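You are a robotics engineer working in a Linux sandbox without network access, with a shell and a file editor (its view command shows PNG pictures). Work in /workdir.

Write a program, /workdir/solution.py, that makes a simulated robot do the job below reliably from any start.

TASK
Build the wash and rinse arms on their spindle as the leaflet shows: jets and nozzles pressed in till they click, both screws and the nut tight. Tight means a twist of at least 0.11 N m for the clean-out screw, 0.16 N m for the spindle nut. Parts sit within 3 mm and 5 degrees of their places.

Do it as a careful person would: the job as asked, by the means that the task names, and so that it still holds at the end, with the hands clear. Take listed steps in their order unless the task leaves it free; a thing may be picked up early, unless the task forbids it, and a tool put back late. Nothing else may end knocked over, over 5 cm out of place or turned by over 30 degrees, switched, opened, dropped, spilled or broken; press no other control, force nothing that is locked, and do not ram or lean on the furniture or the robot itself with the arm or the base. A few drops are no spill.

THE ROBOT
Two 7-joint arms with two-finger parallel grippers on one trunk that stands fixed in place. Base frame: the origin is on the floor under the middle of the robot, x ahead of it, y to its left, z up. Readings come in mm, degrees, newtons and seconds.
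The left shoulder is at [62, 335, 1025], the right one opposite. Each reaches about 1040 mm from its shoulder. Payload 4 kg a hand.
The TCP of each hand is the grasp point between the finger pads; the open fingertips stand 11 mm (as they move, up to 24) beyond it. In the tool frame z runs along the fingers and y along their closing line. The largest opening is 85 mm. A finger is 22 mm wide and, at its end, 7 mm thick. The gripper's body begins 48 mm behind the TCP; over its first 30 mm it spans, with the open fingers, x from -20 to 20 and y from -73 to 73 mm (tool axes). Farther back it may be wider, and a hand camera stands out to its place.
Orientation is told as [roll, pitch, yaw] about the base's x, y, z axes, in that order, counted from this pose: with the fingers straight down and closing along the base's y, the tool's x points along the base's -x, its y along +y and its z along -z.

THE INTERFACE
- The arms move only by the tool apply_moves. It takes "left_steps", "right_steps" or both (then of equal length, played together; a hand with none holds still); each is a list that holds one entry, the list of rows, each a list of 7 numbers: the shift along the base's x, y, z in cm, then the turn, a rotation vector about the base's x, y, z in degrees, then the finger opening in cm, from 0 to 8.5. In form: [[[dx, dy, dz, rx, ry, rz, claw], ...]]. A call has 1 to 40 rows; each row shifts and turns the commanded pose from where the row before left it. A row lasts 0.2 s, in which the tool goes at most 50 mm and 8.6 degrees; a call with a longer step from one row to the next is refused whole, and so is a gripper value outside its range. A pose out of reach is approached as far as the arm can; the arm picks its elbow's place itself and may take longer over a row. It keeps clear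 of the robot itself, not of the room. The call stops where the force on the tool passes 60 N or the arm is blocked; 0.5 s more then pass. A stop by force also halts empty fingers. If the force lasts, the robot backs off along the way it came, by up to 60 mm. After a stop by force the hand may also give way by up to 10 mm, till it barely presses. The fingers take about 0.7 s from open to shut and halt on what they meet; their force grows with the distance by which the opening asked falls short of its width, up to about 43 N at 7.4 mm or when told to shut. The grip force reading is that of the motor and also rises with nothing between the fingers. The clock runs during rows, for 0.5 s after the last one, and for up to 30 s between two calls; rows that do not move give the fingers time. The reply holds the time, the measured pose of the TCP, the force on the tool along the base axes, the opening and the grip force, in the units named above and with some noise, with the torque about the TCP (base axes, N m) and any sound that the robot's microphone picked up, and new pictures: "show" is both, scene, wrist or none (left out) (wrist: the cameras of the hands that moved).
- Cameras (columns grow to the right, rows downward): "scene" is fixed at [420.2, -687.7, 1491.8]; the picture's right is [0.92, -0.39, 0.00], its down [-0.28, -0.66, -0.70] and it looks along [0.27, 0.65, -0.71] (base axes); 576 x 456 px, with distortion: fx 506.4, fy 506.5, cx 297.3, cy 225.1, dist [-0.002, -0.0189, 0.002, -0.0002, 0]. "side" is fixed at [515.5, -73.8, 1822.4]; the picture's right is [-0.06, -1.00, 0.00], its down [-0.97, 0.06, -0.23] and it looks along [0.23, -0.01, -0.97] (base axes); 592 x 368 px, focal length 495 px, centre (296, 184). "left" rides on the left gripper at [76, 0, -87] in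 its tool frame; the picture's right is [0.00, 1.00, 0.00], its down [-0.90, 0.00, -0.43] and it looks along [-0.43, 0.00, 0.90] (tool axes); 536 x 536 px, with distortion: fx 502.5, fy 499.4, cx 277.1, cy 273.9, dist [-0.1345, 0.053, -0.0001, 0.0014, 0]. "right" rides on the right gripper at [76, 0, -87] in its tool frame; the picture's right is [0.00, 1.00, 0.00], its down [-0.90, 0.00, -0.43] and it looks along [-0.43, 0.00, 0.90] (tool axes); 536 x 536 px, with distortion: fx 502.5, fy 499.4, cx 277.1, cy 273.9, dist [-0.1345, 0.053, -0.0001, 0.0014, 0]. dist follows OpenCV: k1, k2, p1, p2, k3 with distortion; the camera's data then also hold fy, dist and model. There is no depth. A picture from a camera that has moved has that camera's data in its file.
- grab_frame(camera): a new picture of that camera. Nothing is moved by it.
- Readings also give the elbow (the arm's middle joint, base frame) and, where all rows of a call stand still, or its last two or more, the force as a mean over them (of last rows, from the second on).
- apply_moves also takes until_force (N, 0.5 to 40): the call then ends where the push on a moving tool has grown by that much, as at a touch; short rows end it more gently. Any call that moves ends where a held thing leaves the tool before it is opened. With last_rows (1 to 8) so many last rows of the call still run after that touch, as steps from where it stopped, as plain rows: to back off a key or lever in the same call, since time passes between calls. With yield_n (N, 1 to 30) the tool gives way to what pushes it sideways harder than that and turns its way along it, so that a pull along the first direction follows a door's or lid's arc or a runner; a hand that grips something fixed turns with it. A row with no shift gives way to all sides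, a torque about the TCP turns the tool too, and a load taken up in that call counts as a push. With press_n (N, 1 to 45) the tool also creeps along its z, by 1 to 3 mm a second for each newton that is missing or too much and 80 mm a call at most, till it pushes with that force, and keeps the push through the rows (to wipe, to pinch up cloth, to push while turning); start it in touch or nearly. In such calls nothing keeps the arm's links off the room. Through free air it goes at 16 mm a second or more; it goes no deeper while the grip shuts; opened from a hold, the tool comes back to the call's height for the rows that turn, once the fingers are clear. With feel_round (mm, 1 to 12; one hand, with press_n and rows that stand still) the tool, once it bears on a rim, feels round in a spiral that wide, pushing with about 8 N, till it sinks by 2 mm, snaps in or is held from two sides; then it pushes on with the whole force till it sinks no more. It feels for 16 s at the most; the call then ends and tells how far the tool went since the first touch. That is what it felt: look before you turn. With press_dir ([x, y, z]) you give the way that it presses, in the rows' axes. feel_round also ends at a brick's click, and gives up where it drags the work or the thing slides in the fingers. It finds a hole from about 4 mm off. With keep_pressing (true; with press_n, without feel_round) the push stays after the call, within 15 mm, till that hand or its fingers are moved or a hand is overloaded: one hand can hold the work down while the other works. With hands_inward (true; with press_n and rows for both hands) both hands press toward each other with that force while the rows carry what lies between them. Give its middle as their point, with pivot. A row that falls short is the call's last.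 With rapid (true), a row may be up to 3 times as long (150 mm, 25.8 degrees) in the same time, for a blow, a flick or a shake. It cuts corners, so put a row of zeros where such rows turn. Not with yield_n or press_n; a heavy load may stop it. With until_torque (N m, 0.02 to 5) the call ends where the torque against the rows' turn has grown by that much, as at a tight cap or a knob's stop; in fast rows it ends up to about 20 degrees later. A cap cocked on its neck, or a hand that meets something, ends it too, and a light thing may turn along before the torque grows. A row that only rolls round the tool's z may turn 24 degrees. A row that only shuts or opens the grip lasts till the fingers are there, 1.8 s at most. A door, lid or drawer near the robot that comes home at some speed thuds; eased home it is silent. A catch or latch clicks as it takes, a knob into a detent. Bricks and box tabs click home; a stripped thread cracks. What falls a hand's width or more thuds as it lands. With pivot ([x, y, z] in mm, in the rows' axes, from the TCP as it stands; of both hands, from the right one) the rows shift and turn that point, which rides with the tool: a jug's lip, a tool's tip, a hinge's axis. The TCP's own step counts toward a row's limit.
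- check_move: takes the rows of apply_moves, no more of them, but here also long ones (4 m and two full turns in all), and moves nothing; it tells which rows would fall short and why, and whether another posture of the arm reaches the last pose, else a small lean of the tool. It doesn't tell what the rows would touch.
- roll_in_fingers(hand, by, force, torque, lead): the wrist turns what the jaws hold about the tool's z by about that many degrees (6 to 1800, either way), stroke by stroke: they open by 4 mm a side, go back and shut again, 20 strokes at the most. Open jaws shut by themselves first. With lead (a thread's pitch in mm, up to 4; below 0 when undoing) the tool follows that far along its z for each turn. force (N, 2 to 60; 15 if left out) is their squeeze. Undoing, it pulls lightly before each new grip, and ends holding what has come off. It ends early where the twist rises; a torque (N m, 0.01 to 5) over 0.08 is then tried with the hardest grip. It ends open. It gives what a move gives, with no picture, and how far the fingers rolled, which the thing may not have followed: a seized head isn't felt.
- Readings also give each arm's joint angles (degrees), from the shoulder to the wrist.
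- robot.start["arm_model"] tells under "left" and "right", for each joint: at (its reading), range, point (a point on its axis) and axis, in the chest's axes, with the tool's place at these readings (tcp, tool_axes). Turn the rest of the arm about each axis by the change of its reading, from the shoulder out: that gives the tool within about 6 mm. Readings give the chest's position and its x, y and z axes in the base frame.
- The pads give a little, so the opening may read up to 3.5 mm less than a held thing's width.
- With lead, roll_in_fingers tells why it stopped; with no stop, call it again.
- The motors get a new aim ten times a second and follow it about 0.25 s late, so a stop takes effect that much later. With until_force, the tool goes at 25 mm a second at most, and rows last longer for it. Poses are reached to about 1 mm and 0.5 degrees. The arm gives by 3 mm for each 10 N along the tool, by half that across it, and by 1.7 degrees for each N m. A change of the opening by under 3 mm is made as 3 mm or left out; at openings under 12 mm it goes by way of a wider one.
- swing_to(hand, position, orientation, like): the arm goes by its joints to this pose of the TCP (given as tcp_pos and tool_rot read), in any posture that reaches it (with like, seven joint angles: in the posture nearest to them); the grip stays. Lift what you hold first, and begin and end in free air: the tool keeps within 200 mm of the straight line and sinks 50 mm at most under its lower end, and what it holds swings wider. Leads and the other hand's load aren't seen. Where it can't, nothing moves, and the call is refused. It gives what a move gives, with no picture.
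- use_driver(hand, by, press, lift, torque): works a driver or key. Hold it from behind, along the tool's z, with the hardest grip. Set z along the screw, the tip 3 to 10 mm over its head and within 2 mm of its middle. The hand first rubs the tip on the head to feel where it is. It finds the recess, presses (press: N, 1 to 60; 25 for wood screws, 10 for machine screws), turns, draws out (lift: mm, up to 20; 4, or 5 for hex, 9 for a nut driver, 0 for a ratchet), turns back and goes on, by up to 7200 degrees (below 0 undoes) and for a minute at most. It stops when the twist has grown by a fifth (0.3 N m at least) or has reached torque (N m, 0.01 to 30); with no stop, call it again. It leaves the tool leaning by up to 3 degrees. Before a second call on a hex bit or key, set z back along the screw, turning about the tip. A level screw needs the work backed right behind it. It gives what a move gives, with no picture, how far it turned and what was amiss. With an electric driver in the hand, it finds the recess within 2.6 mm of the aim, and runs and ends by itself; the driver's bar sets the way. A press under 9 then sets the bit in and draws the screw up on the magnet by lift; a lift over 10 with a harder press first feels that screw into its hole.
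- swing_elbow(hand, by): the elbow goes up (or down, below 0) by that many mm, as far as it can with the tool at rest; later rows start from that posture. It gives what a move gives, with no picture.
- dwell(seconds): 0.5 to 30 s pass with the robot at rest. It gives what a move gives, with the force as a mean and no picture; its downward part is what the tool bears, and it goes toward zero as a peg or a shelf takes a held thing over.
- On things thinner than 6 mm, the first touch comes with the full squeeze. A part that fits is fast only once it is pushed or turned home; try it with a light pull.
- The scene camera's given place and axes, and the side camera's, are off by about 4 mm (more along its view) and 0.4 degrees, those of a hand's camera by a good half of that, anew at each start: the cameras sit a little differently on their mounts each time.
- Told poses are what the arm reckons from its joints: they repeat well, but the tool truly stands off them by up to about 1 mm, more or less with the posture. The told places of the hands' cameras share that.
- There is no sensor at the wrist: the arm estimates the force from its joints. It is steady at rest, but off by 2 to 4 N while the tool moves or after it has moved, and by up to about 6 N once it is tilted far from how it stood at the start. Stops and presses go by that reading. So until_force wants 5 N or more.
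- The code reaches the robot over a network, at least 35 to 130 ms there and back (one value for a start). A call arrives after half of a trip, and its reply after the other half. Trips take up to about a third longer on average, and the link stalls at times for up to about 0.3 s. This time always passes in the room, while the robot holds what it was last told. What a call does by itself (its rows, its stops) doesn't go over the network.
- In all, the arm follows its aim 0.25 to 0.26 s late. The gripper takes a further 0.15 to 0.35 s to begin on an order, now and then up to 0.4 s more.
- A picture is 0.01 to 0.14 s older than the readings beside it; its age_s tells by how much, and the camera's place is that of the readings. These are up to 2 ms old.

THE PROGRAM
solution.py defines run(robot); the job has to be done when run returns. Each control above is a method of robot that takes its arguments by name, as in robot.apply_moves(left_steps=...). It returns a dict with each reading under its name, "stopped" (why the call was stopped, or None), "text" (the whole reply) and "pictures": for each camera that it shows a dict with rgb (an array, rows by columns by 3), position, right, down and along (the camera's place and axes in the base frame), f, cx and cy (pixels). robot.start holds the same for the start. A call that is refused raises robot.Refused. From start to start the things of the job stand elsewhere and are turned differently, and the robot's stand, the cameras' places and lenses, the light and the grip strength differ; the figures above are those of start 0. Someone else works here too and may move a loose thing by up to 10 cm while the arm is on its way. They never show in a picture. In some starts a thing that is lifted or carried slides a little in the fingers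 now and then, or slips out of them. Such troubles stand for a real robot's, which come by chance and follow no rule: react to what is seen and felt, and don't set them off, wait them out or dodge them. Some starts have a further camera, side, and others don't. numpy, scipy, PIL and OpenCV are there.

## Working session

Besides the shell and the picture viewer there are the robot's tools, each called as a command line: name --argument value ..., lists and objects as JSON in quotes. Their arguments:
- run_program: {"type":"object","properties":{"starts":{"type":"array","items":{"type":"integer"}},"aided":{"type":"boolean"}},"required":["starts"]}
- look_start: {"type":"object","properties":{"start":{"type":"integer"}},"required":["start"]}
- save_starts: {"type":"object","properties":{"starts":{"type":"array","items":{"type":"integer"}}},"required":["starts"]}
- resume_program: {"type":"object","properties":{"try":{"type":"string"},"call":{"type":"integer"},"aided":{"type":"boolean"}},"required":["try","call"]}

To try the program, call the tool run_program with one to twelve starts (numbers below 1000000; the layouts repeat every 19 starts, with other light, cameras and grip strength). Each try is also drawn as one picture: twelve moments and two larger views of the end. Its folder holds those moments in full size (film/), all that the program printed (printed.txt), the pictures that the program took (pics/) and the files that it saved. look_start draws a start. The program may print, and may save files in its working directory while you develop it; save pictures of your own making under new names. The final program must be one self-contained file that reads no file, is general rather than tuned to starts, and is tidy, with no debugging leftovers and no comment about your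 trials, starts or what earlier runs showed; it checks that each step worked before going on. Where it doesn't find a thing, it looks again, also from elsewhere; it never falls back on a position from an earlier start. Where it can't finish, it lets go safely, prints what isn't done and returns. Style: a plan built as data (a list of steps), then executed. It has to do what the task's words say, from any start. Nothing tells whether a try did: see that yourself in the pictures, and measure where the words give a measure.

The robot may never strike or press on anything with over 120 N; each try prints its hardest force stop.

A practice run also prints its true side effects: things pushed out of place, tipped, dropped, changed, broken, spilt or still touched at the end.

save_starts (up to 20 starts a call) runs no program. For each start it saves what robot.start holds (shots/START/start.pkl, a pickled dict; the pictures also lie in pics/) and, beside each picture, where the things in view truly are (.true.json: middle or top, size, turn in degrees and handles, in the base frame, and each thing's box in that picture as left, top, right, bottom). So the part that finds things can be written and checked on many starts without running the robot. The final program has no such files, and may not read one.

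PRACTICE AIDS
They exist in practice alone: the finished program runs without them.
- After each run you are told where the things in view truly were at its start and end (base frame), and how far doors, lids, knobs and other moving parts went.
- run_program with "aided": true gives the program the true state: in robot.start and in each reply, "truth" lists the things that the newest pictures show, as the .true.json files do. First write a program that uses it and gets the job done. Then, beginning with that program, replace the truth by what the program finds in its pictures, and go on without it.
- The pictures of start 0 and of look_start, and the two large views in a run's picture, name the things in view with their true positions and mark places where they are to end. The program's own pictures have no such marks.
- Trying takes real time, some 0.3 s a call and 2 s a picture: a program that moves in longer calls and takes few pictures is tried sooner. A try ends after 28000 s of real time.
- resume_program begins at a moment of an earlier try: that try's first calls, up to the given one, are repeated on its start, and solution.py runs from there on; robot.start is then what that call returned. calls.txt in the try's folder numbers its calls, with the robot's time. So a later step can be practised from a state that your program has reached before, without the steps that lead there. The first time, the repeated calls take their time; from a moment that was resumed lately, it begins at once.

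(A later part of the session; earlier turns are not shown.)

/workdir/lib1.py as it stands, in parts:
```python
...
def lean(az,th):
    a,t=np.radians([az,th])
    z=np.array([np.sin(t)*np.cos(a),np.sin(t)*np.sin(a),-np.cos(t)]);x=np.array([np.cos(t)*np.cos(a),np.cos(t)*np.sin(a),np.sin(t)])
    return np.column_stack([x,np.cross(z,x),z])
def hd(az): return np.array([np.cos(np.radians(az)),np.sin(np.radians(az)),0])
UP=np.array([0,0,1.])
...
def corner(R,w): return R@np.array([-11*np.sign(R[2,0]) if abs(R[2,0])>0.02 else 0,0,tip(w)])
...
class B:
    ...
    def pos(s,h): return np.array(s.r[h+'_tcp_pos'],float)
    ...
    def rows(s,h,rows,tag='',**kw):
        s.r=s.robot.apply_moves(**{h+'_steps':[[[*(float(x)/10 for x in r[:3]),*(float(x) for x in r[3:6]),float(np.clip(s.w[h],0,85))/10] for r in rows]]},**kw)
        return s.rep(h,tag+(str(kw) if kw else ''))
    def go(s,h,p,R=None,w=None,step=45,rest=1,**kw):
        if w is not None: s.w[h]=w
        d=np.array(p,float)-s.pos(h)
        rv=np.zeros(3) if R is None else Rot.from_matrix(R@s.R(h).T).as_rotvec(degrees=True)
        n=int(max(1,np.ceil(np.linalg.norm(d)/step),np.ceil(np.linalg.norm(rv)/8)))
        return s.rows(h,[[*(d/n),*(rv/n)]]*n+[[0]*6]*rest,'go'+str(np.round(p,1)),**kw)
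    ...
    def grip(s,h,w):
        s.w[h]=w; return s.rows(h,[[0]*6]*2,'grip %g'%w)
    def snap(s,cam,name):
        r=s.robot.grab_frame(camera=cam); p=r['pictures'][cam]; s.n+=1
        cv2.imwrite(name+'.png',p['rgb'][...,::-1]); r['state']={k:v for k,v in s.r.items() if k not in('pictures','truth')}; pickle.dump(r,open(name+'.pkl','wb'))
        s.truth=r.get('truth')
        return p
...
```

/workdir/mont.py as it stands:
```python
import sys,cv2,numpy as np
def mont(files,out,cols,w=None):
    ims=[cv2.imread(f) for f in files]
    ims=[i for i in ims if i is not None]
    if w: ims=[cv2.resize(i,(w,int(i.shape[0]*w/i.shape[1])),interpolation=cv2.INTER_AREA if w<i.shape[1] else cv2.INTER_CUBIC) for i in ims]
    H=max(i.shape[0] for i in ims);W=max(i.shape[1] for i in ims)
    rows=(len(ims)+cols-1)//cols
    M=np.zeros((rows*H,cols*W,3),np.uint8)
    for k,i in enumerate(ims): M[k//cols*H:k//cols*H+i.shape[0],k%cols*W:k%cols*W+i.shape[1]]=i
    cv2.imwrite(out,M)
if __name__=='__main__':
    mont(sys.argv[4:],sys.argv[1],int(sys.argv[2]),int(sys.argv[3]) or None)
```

```bash
cd /workdir; R=runs/010_start0; head -100 $R/printed.txt | cut -c1-230 | sed 's/stopped in row.*//' | grep -v "TRUE top\|TRUE wash arm"; python3 mont.py v/m.png 4 450 $R/ra.png $R/n0_1.png $R/n0_3.png $R/n0_4.png $R/n1_1.png $R/n1_3.png $R/nutside0.png $R/nutside1.png
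```

```text
261 r go[625.  -38.7 924. ] -> [624.2, -37.7, 923.6] [0.0, -0.1, -160.0] F [-1.0, -0.9, 0.2] T [0.11, -0.21, -0.16] w 0.0 35.1 t 447.1  
262 r go[625.  -38.7 886. ]{'until_force': 8} -> [625.9, -38.2, 886.4] [0.0, 0.0, -160.0] F [-0.2, 0.6, 0.0] T [-0.04, -0.07, -0.06] w 0.0 34.9 t 450.1  
263 r sweep{'until_force': 12} -> [620.7, -86.7, 887.6] [0.0, 0.1, -160.0] F [-0.2, -0.8, 1.4] T [0.02, -0.04, -0.09] w 0.0 34.9 t 453.5  
264 r go[620.7 -82.7 927.6] -> [620.3, -82.7, 927.0] [0.0, 0.0, -160.0] F [-0.4, -0.8, -0.7] T [0.14, -0.11, -0.16] w 0.0 34.7 t 454.5  
265 r go[ 609.  -112.9  940. ] -> [609.0, -113.0, 939.5] [0.0, 20.0, -160.3] F [0.7, -1.6, 0.4] T [0.22, 0.14, 0.08] w 60.5 0.0 t 455.9  
    TRUE rinse arm [719.0, -73.0, 863.0] -160.0 0 [851.0, 875.0]
clock: 455.9
left_tcp_pos: [600.2, 135.0, 949.4]
left_tool_rot: [0.1, 35.1, -179.9]
left_ft_force: [-2.3, 1.5, -3.1]
left_torque: [-0.14, -0.58, -0.14]
left_grip_width: 85.0
left_gripper_force: 0.1
left_joint angles: [57.5, 28.1, 41.6, 107.5, -14.0, 18.3, -12.8]
left_elbow: [173.9, 163.0, 1394.0]
right_tcp_pos: [609.0, -113.0, 939.5]
right_tool_rot: [0.0, 20.0, -160.3]
right_ft_force: [0.7, -1.6, 0.4]
right_torque: [0.22, 0.14, 0.08]
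right_grip_width: 60.5
right_gripper_force: 0.0
right_joint angles: [-9.2, 41.6, -54.1, 88.5, 48.6, 51.8, -38.4]
right_elbow: [331.0, -382.1, 1342.8]
right joints allow a turn about the tool's z of: [220.0, -230.0]
chest position: [-0.1, 0.1, 1024.7]
chest axes: [[1.0, -0.0001, 0.0], [0.0001, 1.0, 0.0], [0.0, 0.0, 1.0]]
267 r go[ 660.3 -265.3  948. ] -> [660.7, -265.4, 947.9] [-0.4, 0.2, -159.9] F [-1.1, -0.6, 0.9] T [0.03, -0.01, -0.17] w 24.5 0.0 t 457.6  
268 r go[ 660.3 -265.3  818. ] -> [659.7, -265.0, 817.4] [0.0, -0.2, -160.0] F [-0.8, -0.4, -0.1] T [0.05, -0.17, -0.05] w 24.5 0.0 t 459.0  
270 r go[ 660.3 -265.3  785.7] -> [660.3, -266.0, 785.6] [0.0, -0.2, -160.0] F [-0.8, -1.3, 0.4] T [0.22, -0.16, -0.02] w 24.5 0.0 t 461.1  
271 r grip 0 -> [660.4, -266.2, 785.9] [0.4, 0.1, -160.0] F [-1.8, -1.3, 1.1] T [0.08, -0.31, 0.01] w 14.0 43.0 t 462.5  
off [ -0.1   0.9 -17.9]
272 r go[ 660.3 -265.3  808. ] -> [660.2, -265.0, 809.0] [0.4, 0.2, -160.0] F [0.2, -0.2, 0.4] T [0.01, -0.04, -0.25] w 14.0 42.6 t 463.9  
273 r go[ 660.3 -265.3  948. ] -> [660.6, -265.4, 947.6] [0.1, 0.0, -160.0] F [-0.8, -0.6, -0.5] T [0.03, -0.14, -0.03] w 14.0 42.6 t 465.4  
275 r go[ 613.9 -112.1  935. ] -> [613.4, -111.9, 935.0] [0.1, 0.1, -160.0] F [-0.2, -0.7, 0.9] T [0.14, -0.02, -0.2] w 14.0 42.7 t 467.3  
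276 r go[ 613.9 -112.1  922. ] -> [614.4, -112.5, 921.3] [0.1, 0.0, -160.0] F [-0.3, -0.2, 1.4] T [0.07, -0.1, -0.04] w 14.0 43.6 t 469.1  
278 r go[ 613.9 -112.1  914. ] -> [613.4, -111.9, 914.9] [0.1, 0.0, -160.0] F [-1.0, -0.8, 1.1] T [0.22, -0.17, 0.03] w 14.0 43.1 t 470.8  
279 r go[ 613.9 -112.1  897. ]{'until_force': 5} -> [614.3, -111.6, 896.1] [0.1, 0.0, -160.0] F [-1.7, -0.1, 0.0] T [0.03, -0.3, -0.03] w 14.0 43.2 t 473.4  
    TRUE rinse arm [719.0, -73.0, 863.0] -143.0 0 [851.0, 875.0]
    TRUE rinse nozzle [614.0, -111.0, 869.0] -90.0 2 [859.0, 879.0]
281 r grip 22 -> [614.4, -111.5, 896.4] [0.1, 0.0, -160.0] F [-1.7, -0.2, 0.1] T [0.03, -0.27, -0.01] w 22.4 0.0 t 474.9  
282 r go[ 614.4 -111.5  916.4] -> [614.3, -111.4, 916.7] [-0.3, -0.1, -159.9] F [-0.3, -1.2, -0.1] T [0.18, -0.12, -0.23] w 22.4 0.1 t 475.9  
284 r grip 0 -> [614.4, -111.6, 916.5] [-0.3, -0.1, -159.9] F [-0.3, -1.2, -0.1] T [0.2, -0.11, -0.24] w 0.0 34.7 t 477.4  
285 r go[ 613.9 -112.1  890. ]{'until_force': 5} -> [614.0, -112.7, 890.0] [0.0, 0.2, -159.9] F [-0.9, -1.0, 0.0] T [0.1, -0.13, 0.01] w 0.0 34.6 t 480.0  
286 r {'press_n': 15} -> [613.4, -112.7, 860.5] [0.0, 0.2, -160.0] F [-0.9, -2.1, 0.7] T [0.31, -0.02, 0.02] w 0.0 34.3 t 481.6  
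287 r {'press_n': 25} -> [614.7, -112.3, 848.5] [0.8, 1.3, -160.2] F [-5.1, -3.7, 22.3] T [-0.26, -0.31, -0.16] w 0.0 34.7 t 483.2  
288 r {'press_n': 35} -> [614.9, -112.2, 848.0] [1.4, 1.9, -160.3] F [-9.9, -4.9, 34.4] T [-0.52, -0.52, -0.25] w 0.0 34.7 t 484.8  
289 r {'press_n': 45} -> [615.5, -112.4, 847.2] [2.0, 2.2, -160.5] F [-13.7, -7.0, 44.8] T [-0.57, -0.84, -0.42] w 0.0 34.6 t 486.3  
290 r go[ 615.5 -112.4  867.2] -> [615.1, -112.2, 847.6] [0.8, 0.7, -160.1] F [-3.1, -1.6, 14.1] T [-0.14, -0.46, -0.11] w 0.0 33.6 t 488.1  
291 r go[ 613.9 -112.1  920. ] -> [612.5, -112.5, 911.2] [0.1, 0.0, -160.0] F [-0.9, -0.4, -0.3] T [0.01, -0.12, -0.18] w 0.0 35.2 t 489.3  
292 r go[ 613.9 -112.1  890. ]{'until_force': 5} -> [614.2, -113.2, 889.3] [0.1, -0.1, -160.0] F [-0.7, -1.4, -0.6] T [0.22, -0.07, -0.05] w 0.0 34.6 t 491.7  
293 r go[ 613.9 -112.1  935. ] -> [614.1, -111.7, 935.2] [0.1, 0.0, -160.0] F [-0.3, -0.7, 0.0] T [0.08, -0.06, -0.11] w 0.0 34.9 t 492.9  
    TRUE rinse arm [719.0, -73.0, 863.0] -142.0 0 [851.0, 875.0]
295 r go[ 660.3 -315.3  948. ] -> [660.0, -315.9, 948.6] [0.1, -0.1, -160.1] F [-0.5, -0.8, 0.4] T [0.02, -0.03, -0.1] w 24.1 0.2 t 494.9  
296 r go[ 660.3 -315.3  818. ] -> [659.9, -313.8, 817.3] [-0.3, 0.0, -160.0] F [-0.1, -1.1, 0.1] T [0.12, 0.06, -0.07] w 24.1 0.0 t 496.3  
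298 r go[ 660.3 -315.3  785.7] -> [660.5, -315.9, 785.8] [0.1, 0.3, -160.0] F [0.3, 0.1, 0.5] T [0.14, -0.03, -0.02] w 24.1 0.1 t 498.5  
299 r grip 0 -> [660.5, -315.8, 785.8] [0.1, 0.3, -160.0] F [0.3, -0.1, 0.8] T [0.18, -0.03, -0.01] w 14.0 43.1 t 499.9  
off [ -0.2   0.5 -17.8]
300 r go[ 660.3 -315.3  808. ] -> [660.9, -315.4, 808.6] [0.0, 0.4, -160.0] F [-0.5, -1.6, -0.3] T [0.32, -0.03, -0.12] w 14.0 42.7 t 501.2  
301 r go[ 660.3 -315.3  948. ] -> [659.8, -314.9, 947.5] [0.1, 0.4, -160.0] F [-1.2, -1.1, 0.2] T [0.15, -0.13, -0.05] w 14.0 42.8 t 503.0  
303 r go[ 673.5 -109.1  935. ] -> [672.3, -108.8, 934.8] [0.0, 0.0, -159.9] F [0.2, -0.4, 0.1] T [0.06, -0.04, -0.08] w 14.0 43.2 t 504.9  
304 r go[ 673.5 -109.1  922. ] -> [674.3, -110.2, 921.0] [0.0, 0.0, -160.0] F [0.4, -0.5, 0.4] T [-0.03, 0.01, -0.02] w 14.0 42.6 t 506.7  
306 r go[ 673.5 -109.1  914. ] -> [673.5, -109.0, 914.3] [0.0, 0.0, -160.0] F [-0.4, -0.4, -1.0] T [0.04, -0.13, -0.05] w 14.0 43.0 t 508.4  
307 r go[ 673.5 -109.1  897. ]{'until_force': 5} -> [673.3, -108.9, 906.8] [0.0, 0.0, -160.0] F [-1.1, -0.6, 1.6] T [0.08, -0.14, 0.03] w 14.0 43.2 t 510.5 
    TRUE rinse arm [719.0, -73.0, 863.0] -146.0 2 [846.0, 880.0]
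309 r grip 22 -> [673.3, -108.9, 906.7] [0.0, 0.0, -160.0] F [-0.8, -0.3, 0.7] T [0.09, -0.15, 0.04] w 22.4 0.0 t 512.0  
310 r go[ 673.3 -108.9  926.7] -> [673.4, -109.3, 926.1] [0.0, 0.0, -160.0] F [-1.0, -0.2, -0.1] T [-0.02, -0.08, -0.15] w 22.4 0.0 t 513.0  
312 r grip 0 -> [673.4, -109.3, 926.2] [0.1, 0.0, -160.0] F [-1.0, -0.2, -0.1] T [-0.02, -0.09, -0.14] w 0.0 31.3 t 514.5  
313 r go[ 673.5 -109.1  890. ]{'until_force': 5} -> [673.2, -109.1, 894.2] [0.1, 0.0, -160.0] F [-0.3, -1.3, 1.1] T [0.15, -0.09, -0.13] w 0.0 31.6 t 517.9 
314 r {'press_n': 15} -> [673.0, -109.0, 893.3] [0.0, 0.5, -159.9] F [-4.4, -3.4, 14.3] T [0.24, -0.12, -0.03] w 0.0 33.1 t 519.5  
315 r {'press_n': 25} -> [672.8, -109.1, 892.8] [0.1, 0.9, -159.9] F [-8.3, -5.3, 25.1] T [0.24, -0.1, 0.0] w 0.0 33.0 t 521.1  
316 r {'press_n': 35} -> [672.7, -109.4, 892.4] [0.1, 1.2, -159.8] F [-11.7, -6.9, 34.4] T [0.23, -0.12, 0.05] w 0.0 32.8 t 522.7  
317 r {'press_n': 45} -> [672.6, -109.5, 892.1] [0.2, 1.6, -159.8] F [-15.6, -8.7, 44.8] T [0.22, -0.14, 0.1] w 0.0 32.6 t 524.2  
318 r go[ 672.6 -109.5  912.1] -> [673.1, -109.5, 892.9] [0.0, 0.8, -160.1] F [-6.7, -3.4, 19.6] T [0.06, 0.08, -0.03] w 0.0 33.0 t 526.0  
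319 r go[ 673.5 -109.1  920. ] -> [673.5, -108.0, 905.6] [0.0, 0.1, -160.1] F [-1.0, -0.1, -0.4] T [-0.06, -0.23, 0.04] w 0.0 31.6 t 527.0  
320 r go[ 673.5 -109.1  890. ]{'until_force': 5} -> [673.9, -109.7, 893.8] [0.0, 0.1, -160.1] F [-0.8, -1.0, 2.4] T [0.05, -0.07, 0.0] w 0.0 31.4 t 529.1 
321 r go[ 673.5 -109.1  935. ] -> [673.6, -108.9, 934.5] [0.0, 0.1, -160.1] F [-1.2, -0.4, 0.7] T [0.05, -0.15, -0.08] w 0.0 31.3 t 530.8  
    TRUE rinse arm [719.0, -73.0, 863.0] -146.0 0 [851.0, 875.0]
323 r go[ 560 -380 1000] -> [560.2, -379.9, 999.9] [-0.2, 25.2, -170.3] F [-1.6, -1.5, 0.4] T [0.15, -0.23, -0.02] w 84.7 0.0 t 533.2  
324 l go[628.5 191.5 835.5] -> [628.3, 192.1, 835.3] [-0.2, 35.0, 179.9] F [-0.8, 0.2, -1.9] T [0.08, -0.36, 0.25] w 39.5 0.0 t 534.6  
326 l go[628.5 191.5 800.5] -> [629.0, 191.6, 800.0] [-0.2, 35.0, 179.9] F [-0.2, 1.3, 0.2] T [-0.09, -0.19, 0.0] w 39.5 0.0 t 535.9  
327 l go[628.5 191.5 775.5]{'until_force': 8} -> [628.3, 191.2, 776.0] [0.5, 34.8, -179.7] F [0.3, 0.9, -1.1] T [0.02, -0.13, -0.08] w 39.5 0.0 t 537.6  
328 l grip 0 -> [628.3, 191.2, 776.1] [0.5, 34.8, -179.7] F [0.3, 1.0, -0.7] T [0.02, -0.12, -0.09] w 30.1 43.0 t 539.2  
330 l go[628.5 191.5 805.5] -> [628.5, 192.0, 806.0] [0.4, 34.9, -179.8] F [0.1, -0.2, -2.8] T [0.11, -0.27, 0.05] w 30.1 42.6 t 540.5  
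331 l weigh -> [628.5, 192.2, 805.6] [0.4, 34.8, -179.7] F [0.1, -0.1, -2.9] T [0.11, -0.28, 0.04] w 30.1 42.6 t 541.7  
332 l go[608.5 171.5 943.1] -> [608.3, 171.1, 943.8] [0.0, 35.2, 180.0] F [-0.9, 0.0, -1.6] T [0.03, -0.19, 0.0] w 30.1 42.4 t 543.3  
333 l go[713.7 -70.4 943.1] -> [714.4, -71.3, 942.6] [0.2, 35.1, 150.1] F [-0.1, -0.3, -3.5] T [-0.09, -0.39, -0.03] w 30.1 42.7 t 545.3  
334 l go[713.7 -70.4 936.1] -> [714.1, -69.8, 935.9] [0.1, 35.1, 150.1] F [-1.0, -0.7, -0.3] T [0.12, -0.35, 0.04] w 30.1 42.7 t 546.7  
336 l go[713.7 -70.4 918.1]{'until_force': 8} -> [712.8, -70.1, 917.8] [-0.5, 35.0, 149.8] F [-3.2, 0.4, -0.8] T [0.11, -0.61, 0.15] w 30.1 42.7 t 548.6  
337 l go[713.7 -70.4 900.1]{'until_force': 8} -> [713.1, -72.0, 903.2] [-0.3, 35.0, 149.8] F [-3.5, 0.4, 4.2] T [0.09, -0.24, -0.07] w 30.1 42.6 t 550.4  
```

View /workdir/v/m.png

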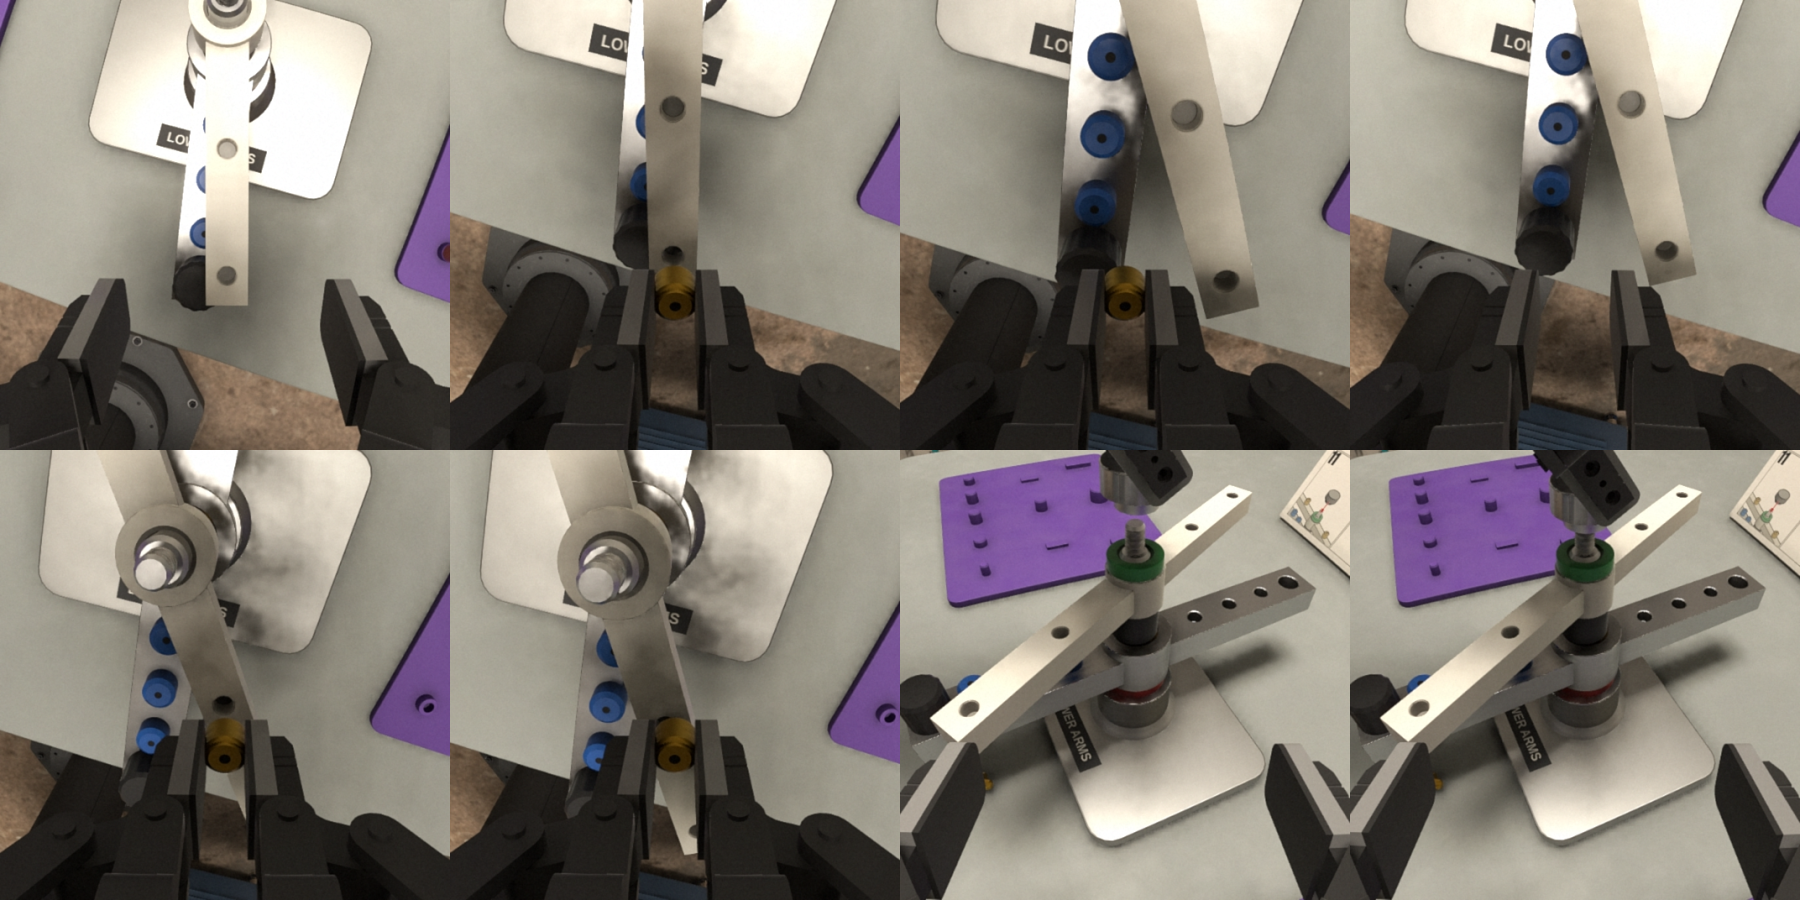

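```bash
cd /workdir && cat > t9.py <<'EOF'
def run(robot):
    b=B(robot); b.n=277; h='right'
    S=np.array([719.0,-72.9,0])
    def show():
        for t in b.truth:
            if t['name'] in('rinse arm',) or (t['name']=='rinse nozzle' and t['centre'][2]>790): print('    TRUE',t['name'],t['centre'],t['yaw'],t['tilt'],t['foot_top_z'])
    b.go('left',[580,60,950],lean(-70,62)); b.go('left',[590,-20,890],lean(-75,75),w=85)
    b.w[h]=0
    b.snap('left','d0'); show()
    H=np.array([613.9,-112.1,0])
    b.go(h,H+UP*914,step=2); b.snap('left','d1'); show()
    for i in range(2,12):
        b.rows(h,[[0,0,-1.5,0,0,0],[0]*6]); b.snap('left',f'd{i}'); show()
EOF
cat lib1.py t9.py > solution.py
```

```text
(no output)
```

resume_program --try "010_start0" --call 277 --aided true

```text
start 0: the program ran to its end; ended at 487 s after 25 calls; force stops 0; side effects: wash arms nozzle is still touched; picture: runs/011_start0/film.png
truly, at the start (base frame, mm): spindle stand middle [719.0, -73.0, 820.0], turned -85.0 degrees; thrust washer middle [633.0, 357.0, 752.0], turned -90.0 degrees; bearing bush middle [634.0, 299.0, 765.0], turned -90.0 degrees; wash arm middle [788.0, 246.0, 764.0], turned -90.0 degrees; arm spacer middle [634.0, 245.0, 759.0], turned -90.0 degrees; rinse arm middle [714.0, 245.0, 760.0], turned -90.0 degrees; top washer middle [634.0, 191.0, 752.0], turned -90.0 degrees; clean-out screw middle [790.0, -420.0, 765.0], turned -90.0 degrees; clean-out screw middle [725.0, -420.0, 765.0], turned -90.0 degrees; wash jet middle [790.0, -265.0, 759.0], turned -90.0 degrees; wash jet middle [790.0, -315.0, 759.0], turned -90.0 degrees; wash jet middle [790.0, -365.0, 759.0], turned -90.0 degrees; wash jet middle [725.0, -265.0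, 759.0], turned -90.0 degrees; wash jet middle [725.0, -315.0, 759.0], turned -90.0 degrees; wash jet middle [725.0, -365.0, 759.0], turned -90.0 degrees; rinse nozzle middle [660.0, -265.0, 758.0], turned -90.0 degrees
truly, at the end (base frame, mm): spindle stand middle [719.0, -73.0, 820.0], turned -85.0 degrees; thrust washer middle [719.0, -73.0, 790.0], turned -121.0 degrees; bearing bush middle [719.0, -73.0, 812.0], turned -137.0 degrees; wash arm middle [720.0, -73.0, 811.0], turned -167.0 degrees; arm spacer middle [719.0, -73.0, 840.0], turned -122.0 degrees; rinse arm middle [719.0, -73.0, 863.0], turned -172.0 degrees; top washer middle [634.0, 192.0, 752.0], turned -90.0 degrees; clean-out screw middle [790.0, -420.0, 765.0], turned -90.0 degrees; clean-out screw middle [597.0, -101.0, 827.0], turned -96.0 degrees; wash jet middle [790.0, -265.0, 759.0], turned -90.0 degrees; wash jet middle [790.0, -315.0, 759.0], turned -90.0 degrees; wash jet middle [790.0, -365.0, 759.0], turned -90.0 degrees; wash jet middle [622.0, -95.0, 824.0], turned -89.0 degrees; wash jet middle [650.0, -89.0, 824.0], turned -89.0 degrees; wash jet middle [677.0, -83.0, 824.0], turned -88.0 degrees; rinse nozzle middle [613.0, -110.0, 872.0], turned -90.0 degrees
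 897.0]
283 r  -> [613.5, -111.2, 912.8] [0.1, 0.0, -160.0] F [-0.5, -0.6, 0.3] T [0.01, -0.05, -0.02] w 14.0 42.8 t 476.5  
    TRUE rinse arm [719.0, -73.0, 863.0] -160.0 0 [851.0, 875.0]
    TRUE rinse nozzle [613.0, -110.0, 885.0] -90.0 2 [875.0, 896.0]
285 r  -> [613.5, -111.3, 911.3] [0.1, 0.0, -160.0] F [-0.3, -0.4, 0.8] T [-0.03, -0.02, -0.06] w 14.0 42.8 t 477.6  
    TRUE rinse arm [719.0, -73.0, 863.0] -160.0 0 [851.0, 875.0]
    TRUE rinse nozzle [613.0, -110.0, 884.0] -90.0 2 [874.0, 894.0]
287 r  -> [613.8, -111.1, 909.1] [0.1, 0.0, -160.0] F [-0.1, -1.5, 0.6] T [0.14, 0.02, -0.07] w 14.0 42.7 t 478.7  
    TRUE rinse arm [719.0, -73.0, 863.0] -160.0 0 [851.0, 875.0]
    TRUE rinse nozzle [613.0, -110.0, 882.0] -90.0 2 [872.0, 892.0]
289 r  -> [613.7, -110.9, 908.2] [0.1, 0.0, -160.0] F [-1.0, -1.1, 0.7] T [0.07, -0.11, -0.09] w 14.0 42.8 t 479.8  
    TRUE rinse arm [719.0, -73.0, 863.0] -172.0 0 [851.0, 875.0]
    TRUE rinse nozzle [613.0, -110.0, 881.0] -90.0 3 [871.0, 891.0]
291 r  -> [613.7, -111.1, 907.0] [0.1, 0.0, -160.0] F [-0.4, -0.8, 1.3] T [0.01, 0.0, -0.12] w 14.0 43.0 t 480.9  
    TRUE rinse arm [719.0, -73.0, 863.0] -172.0 0 [851.0, 875.0]
    TRUE rinse nozzle [613.0, -110.0, 880.0] -90.0 3 [869.0, 890.0]
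293 r  -> [613.7, -110.9, 904.4] [0.1, 0.0, -160.0] F [-0.6, -1.4, 0.3] T [0.18, -0.04, -0.09] w 14.0 43.1 t 482.0  
    TRUE rinse arm [719.0, -73.0, 863.0] -172.0 0 [851.0, 875.0]
    TRUE rinse nozzle [613.0, -110.0, 877.0] -90.0 3 [867.0, 888.0]
295 r  -> [613.6, -111.0, 903.6] [0.1, 0.0, -160.0] F [-0.4, -0.4, 0.5] T [0.04, 0.0, -0.02] w 14.0 42.6 t 483.1  
    TRUE rinse arm [719.0, -73.0, 863.0] -172.0 0 [851.0, 875.0]
    TRUE rinse nozzle [613.0, -110.0, 876.0] -90.0 3 [866.0, 887.0]
297 r  -> [613.4, -110.9, 902.4] [0.1, 0.0, -160.0] F [-0.4, 0.4, 0.7] T [-0.09, -0.07, -0.01] w 14.0 42.8 t 484.2  
    TRUE rinse arm [719.0, -73.0, 863.0] -172.0 0 [851.0, 875.0]
    TRUE rinse nozzle [613.0, -110.0, 875.0] -90.0 3 [865.0, 886.0]
299 r  -> [613.3, -110.9, 900.3] [0.1, 0.0, -160.0] F [0.8, 0.2, -0.1] T [-0.09, 0.07, 0.01] w 14.0 43.1 t 485.3  
    TRUE rinse arm [719.0, -73.0, 863.0] -172.0 0 [851.0, 875.0]
    TRUE rinse nozzle [613.0, -110.0, 873.0] -90.0 3 [863.0, 884.0]
301 r  -> [613.4, -110.8, 899.5] [0.1, 0.0, -160.0] F [0.6, -0.3, 0.8] T [0.05, 0.07, -0.05] w 14.0 42.4 t 486.4  
    TRUE rinse arm [719.0, -73.0, 863.0] -172.0 0 [851.0, 875.0]
    TRUE rinse nozzle [613.0, -110.0, 872.0] -90.0 3 [862.0, 883.0]
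```

```bash
cd /workdir; R=runs/011_start0; python3 - <<'EOF'
import cv2,numpy as np
R='runs/011_start0/'
ims=[cv2.imread(R+f'd{i}.png') for i in (3,4,5,8)]
top=np.hstack([cv2.resize(i,(450,450)) for i in ims])
bot=np.hstack([cv2.resize(i[150:300,190:340],(450,450),interpolation=cv2.INTER_CUBIC) for i in ims])
cv2.imwrite('v/m.png',np.vstack([top,bot]))
EOF
```

```text
(no output)
```

View /workdir/v/m.png

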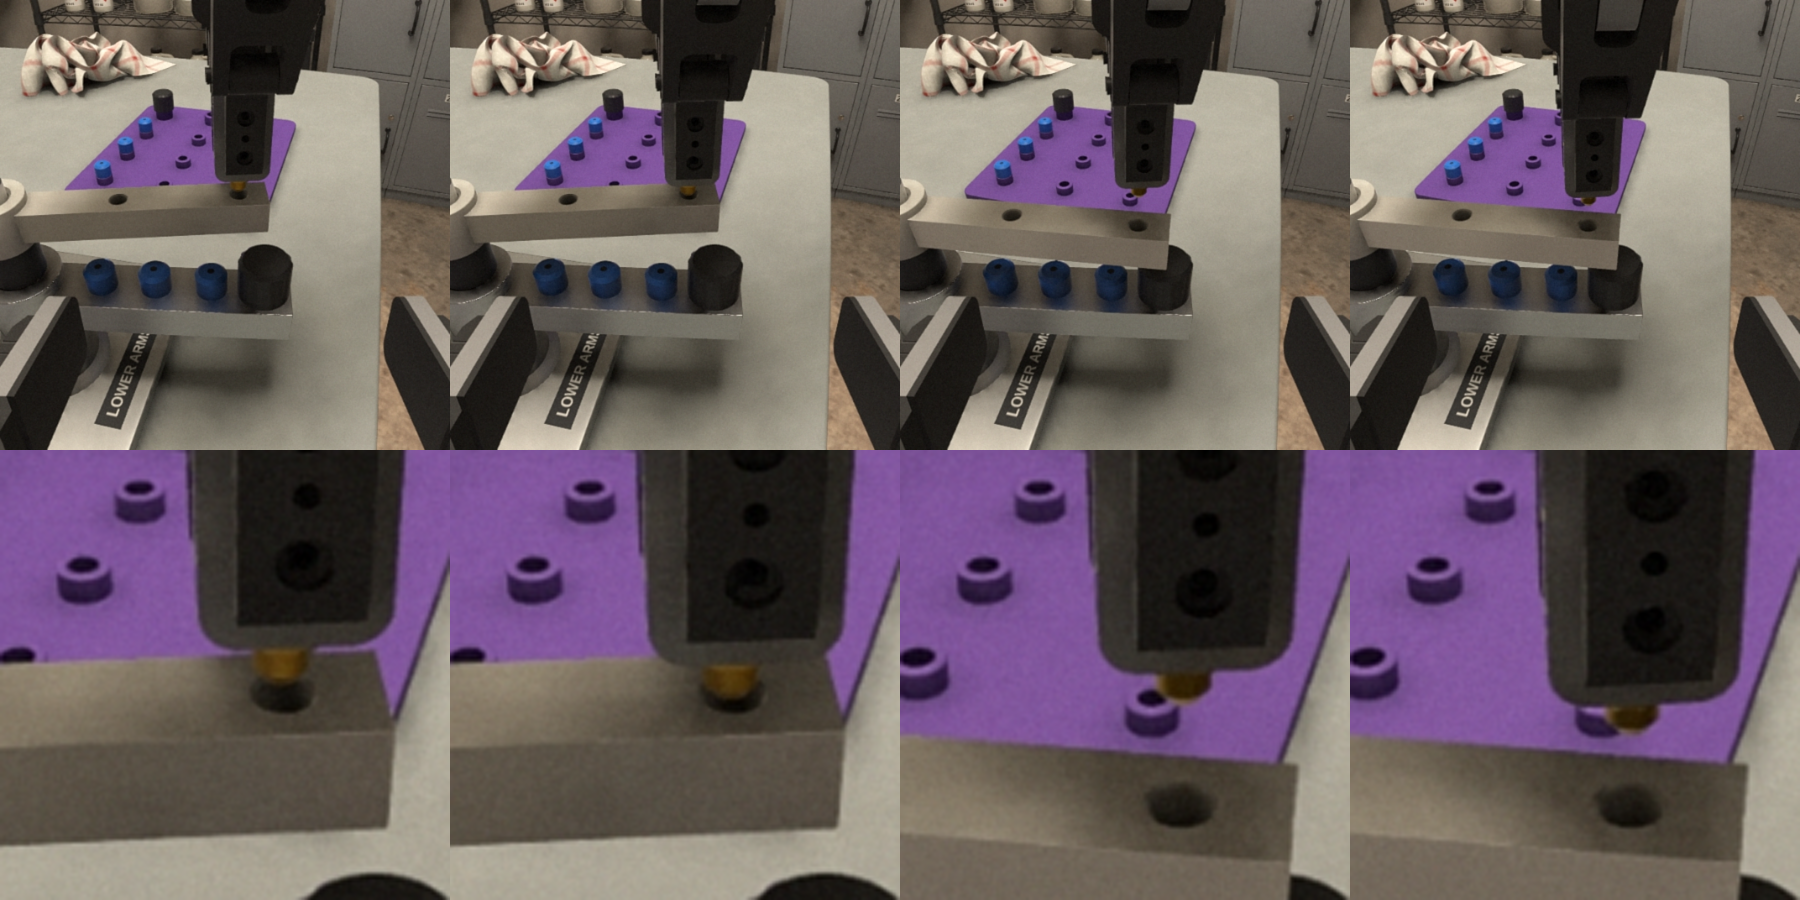

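```bash
cd /workdir && cat > t10.py <<'EOF'
import time
def run(robot):
    b=B(robot); b.n=260; h='right'; t0=time.time()
    S=np.array([719.0,-72.9,0])
    def show():
        for t in b.truth:
            if t['name'] in('rinse arm','top washer') or (t['name']=='rinse nozzle' and t['centre'][2]>790): print('    TRUE',t['name'],t['centre'],t['yaw'],t['tilt'],t['foot_top_z'])
    R=lean(20,20)
    def at(a,z): return S+hd(a)*100+UP*z-corner(R,0)
    b.go('left',[560,250,1000],lean(-20,35))
    b.go(h,at(205,900),R,w=0); b.go(h,at(205,858),R,step=20,until_force=8)
    pts=[at(a,858) for a in np.arange(205,116,-4)]
    b.rows(h,[[*d,0,0,0] for d in np.diff(pts,axis=0)],'sweep',until_force=12)
    b.go(h,b.pos(h)+[-4,-2,70]); b.go(h,[600,-250,960],lean(20,35),w=24)
    RL=lean(-75,35)
    b.go('left',S+hd(105)*85+UP*930-corner(RL,18),RL,w=40); b.snap('left','h0'); show()
    phi=[t for t in b.truth if t['name']=='rinse arm'][0]['yaw']%180
    RL=lean(phi-180,35); G=S+hd(phi)*85-corner(RL,18)
    b.go('left',G+UP*890,RL); b.go('left',G+UP*860,RL,step=6,until_force=6); b.grip('left',0); b.snap('left','h1'); show()
    R=lean(20,35)
    for k,(c,rad) in enumerate([((660,-265),112),((660,-315),58)]):
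        c=np.array([*c,768.])+[0.3,-0.3,0]
        P=c-UP*7.5-corner(R,14)
        b.go(h,P+UP*160,R,w=24)
        b.go(h,P+UP*25,R); b.snap(h,f'n{k}_a'); b.go(h,P+UP*12,R,step=4); b.go(h,P,R,step=4); b.grip(h,0); 
        off=c-b.pos(h); print('off',off)
        b.go(h,b.pos(h)+UP*15,step=3); b.go(h,P+UP*160); b.snap(h,f'n{k}_0')
        phi=np.degrees(np.arctan2(*(b.pos('left')+corner(b.R('left'),18)-S)[1::-1])); print('phi',phi)
        H=S-rad*hd(phi)-off
        b.go(h,H+UP*915-hd(20)*16,R); b.snap(h,f'n{k}_1'); b.go(h,H+UP*902,R,step=4);
        b.go(h,H+UP*895,R,step=2); b.snap(h,f'n{k}_2'); show()
        b.go(h,H+UP*876,R,step=2,until_force=6); b.snap(h,f'n{k}_3'); show()
        print('top z',b.pos(h)+off)
        if (b.pos(h)+off)[2]>887:
            b.rows(h,[[0]*6]*3,press_n=8,feel_round=3,press_dir=[0,0,-1]); b.snap(h,f'n{k}_3b'); show(); print('top z',b.pos(h)+off)
        b.grip(h,22); b.go(h,b.pos(h)+UP*20);  b.snap(h,f'n{k}_4'); show(); b.grip(h,0)
        K=S-rad*hd(phi)-corner(R,0)
        b.go(h,K+UP*870,R,step=3,until_force=6); print('tip z',b.pos(h)+corner(R,0))
        for f in (15,25,35,45):
            r=b.rows(h,[[0]*6]*5,press_n=f,press_dir=[0,0,-1]); print('tip z',b.pos(h)+corner(R,0))
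            if 'heard' in r['text']: break
        b.go(h,b.pos(h)+UP*20,step=4); b.go(h,K+UP*900); b.go(h,K+UP*900)
        b.go(h,K+UP*870,R,step=3,until_force=6); print('tip z',b.pos(h)+corner(R,0)); b.go(h,K+UP*915); b.snap(h,f'n{k}_5'); show()
    b.grip('left',36); b.go('left',b.pos('left')+UP*60); b.snap('left','h2'); show()
    b.go(h,[560,-380,1000],lean(10,25),w=85)
    print('real',time.time()-t0)
EOF
cat lib1.py t10.py > solution.py
```

```text
(no output)
```

resume_program --try "010_start0" --call 260 --aided true

```text
start 0: the program ran to its end; ended at 591 s after 82 calls; force stops 0; side effects: none; picture: runs/012_start0/film.png
truly, at the start (base frame, mm): spindle stand middle [719.0, -73.0, 820.0], turned -85.0 degrees; thrust washer middle [633.0, 357.0, 752.0], turned -90.0 degrees; bearing bush middle [634.0, 299.0, 765.0], turned -90.0 degrees; wash arm middle [788.0, 246.0, 764.0], turned -90.0 degrees; arm spacer middle [634.0, 245.0, 759.0], turned -90.0 degrees; rinse arm middle [714.0, 245.0, 760.0], turned -90.0 degrees; top washer middle [634.0, 191.0, 752.0], turned -90.0 degrees; clean-out screw middle [790.0, -420.0, 765.0], turned -90.0 degrees; clean-out screw middle [725.0, -420.0, 765.0], turned -90.0 degrees; wash jet middle [790.0, -265.0, 759.0], turned -90.0 degrees; wash jet middle [790.0, -315.0, 759.0], turned -90.0 degrees; wash jet middle [790.0, -365.0, 759.0], turned -90.0 degrees; wash jet middle [725.0, -265.0, 759.0], turned -90.0 degrees; wash jet middle [725.0, -315.0, 759.0], turned -90.0 degrees; wash jet middle [725.0, -365.0, 759.0], turned -90.0 degrees; rinse nozzle middle [660.0, -265.0, 758.0], turned -90.0 degrees
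truly, at the end (base frame, mm): spindle stand middle [718.0, -73.0, 820.0], turned -85.0 degrees; wash arm middle [719.0, -72.0, 811.0], turned -167.0 degrees; arm spacer middle [718.0, -73.0, 840.0], turned -122.0 degrees; rinse arm middle [718.0, -73.0, 863.0], turned 99.0 degrees; top washer middle [634.0, 192.0, 752.0], turned -90.0 degrees; clean-out screw middle [789.0, -420.0, 765.0], turned -90.0 degrees; clean-out screw middle [596.0, -101.0, 827.0], turned -96.0 degrees; wash jet middle [789.0, -265.0, 759.0], turned -90.0 degrees; wash jet middle [789.0, -315.0, 759.0], turned -90.0 degrees; wash jet middle [789.0, -365.0, 759.0], turned -90.0 degrees; wash jet middle [621.0, -95.0, 824.0], turned -89.0 degrees; wash jet middle [649.0, -89.0, 824.0], turned -89.0 degrees; wash jet middle [676.0, -82.0, 824.0], turned -87.0 degrees; rinse nozzle middle [736.0, -184.0, 875.0], turned -89.0 degrees; rinse nozzle middle [619.0, -131.0, 747.0], turned -87.0 degrees; rinse nozzle middle [659.0, -365.0, 758.0], turned -90.0 degrees
526452]
330 r {'press_n': 25, 'press_dir': [0, 0, -1]} -> [737.9, -130.0, 909.8] [0.1, 37.5, -159.9] F [5.5, 0.1, 22.1] T [0.24, -0.5, -0.03] w 0.0 32.8 t 575.2  
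tip z [ 742.53008629 -128.31478641  883.58526452]
331 r {'press_n': 35, 'press_dir': [0, 0, -1]} -> [740.5, -128.5, 897.6] [0.2, 37.4, -160.0] F [12.5, 2.6, 24.0] T [0.06, -0.08, 0.11] w 0.0 32.8 t 576.8  
tip z [ 745.13008629 -126.81478641  871.38526452]
332 r {'press_n': 45, 'press_dir': [0, 0, -1]} -> [746.2, -126.4, 889.2] [0.4, 38.0, -160.1] F [0.7, -0.7, 1.0] T [0.07, -0.01, 0.04] w 0.0 33.4 t 578.9 stops so far: 1|stopped in row 5 (right hand): the arm was blocked; the commanded pose is now the measured one stopped in row 5 (right hand): the arm was blocked; the comm
tip z [ 750.83008629 -124.71478641  862.98526452]
333 r go[ 746.2 -126.4  909.2] -> [746.3, -125.9, 909.3] [0.5, 38.0, -160.0] F [0.0, -0.6, -1.5] T [0.08, -0.08, -0.12] w 0.0 34.7 t 580.7 heard: thud, thud|stops so far: 1 
334 r go[ 726.1 -131.4  926.2] -> [726.2, -132.2, 926.5] [0.6, 38.1, -160.0] F [-0.7, -1.7, -0.7] T [0.2, -0.1, 0.04] w 0.0 34.8 t 581.7 stops so far: 1 
335 r go[ 726.1 -131.4  926.2] -> [725.5, -130.6, 925.6] [0.5, 38.0, -160.0] F [0.3, -2.0, 0.0] T [0.16, 0.08, 0.1] w 0.0 34.3 t 582.7 stops so far: 1 
336 r go[ 726.1 -131.4  896.2]{'until_force': 6} -> [727.0, -131.5, 896.3] [0.0, 35.3, -160.1] F [1.1, -1.9, 0.1] T [0.12, 0.2, 0.1] w 0.0 34.5 t 585.5 stops so far: 1 
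tip z [ 731.63008629 -129.81478641  870.08526452]
337 r go[ 726.1 -131.4  941.2] -> [726.1, -131.6, 941.9] [-0.4, 35.0, -160.3] F [0.0, -1.1, 0.5] T [0.01, 0.13, -0.01] w 0.0 34.3 t 586.5 stops so far: 1 
    TRUE rinse arm [718.0, -73.0, 863.0] 99.0 2 [846.0, 881.0]
    TRUE top washer [634.0, 192.0, 752.0] -90.0 0 [748.0, 756.0]
    TRUE rinse nozzle [736.0, -184.0, 874.0] -89.0 7 [863.0, 886.0]
339 l grip 36 -> [703.5, 14.9, 891.0] [-0.3, 34.7, 99.3] F [-1.3, 0.5, -3.9] T [-0.36, -0.25, 0.17] w 36.0 0.0 t 588.0 stops so far: 1 
340 l go[703.5  14.9 951. ] -> [703.3, 14.8, 950.8] [-0.3, 34.6, 99.3] F [-0.8, -0.6, -3.7] T [-0.11, -0.33, -0.05] w 36.0 0.1 t 589.1 stops so far: 1 
    TRUE rinse arm [718.0, -73.0, 863.0] 99.0 2 [846.0, 881.0]
    TRUE top washer [634.0, 192.0, 752.0] -90.0 0 [748.0, 756.0]
    TRUE rinse nozzle [736.0, -184.0, 875.0] -89.0 7 [863.0, 886.0]
342 r go[ 560 -380 1000] -> [559.2, -379.9, 999.8] [0.3, 25.2, -169.9] F [-0.5, -0.1, 0.0] T [0.01, -0.05, -0.1] w 84.7 0.0 t 591.4 stops so far: 1 
real 403.1101734638214
```

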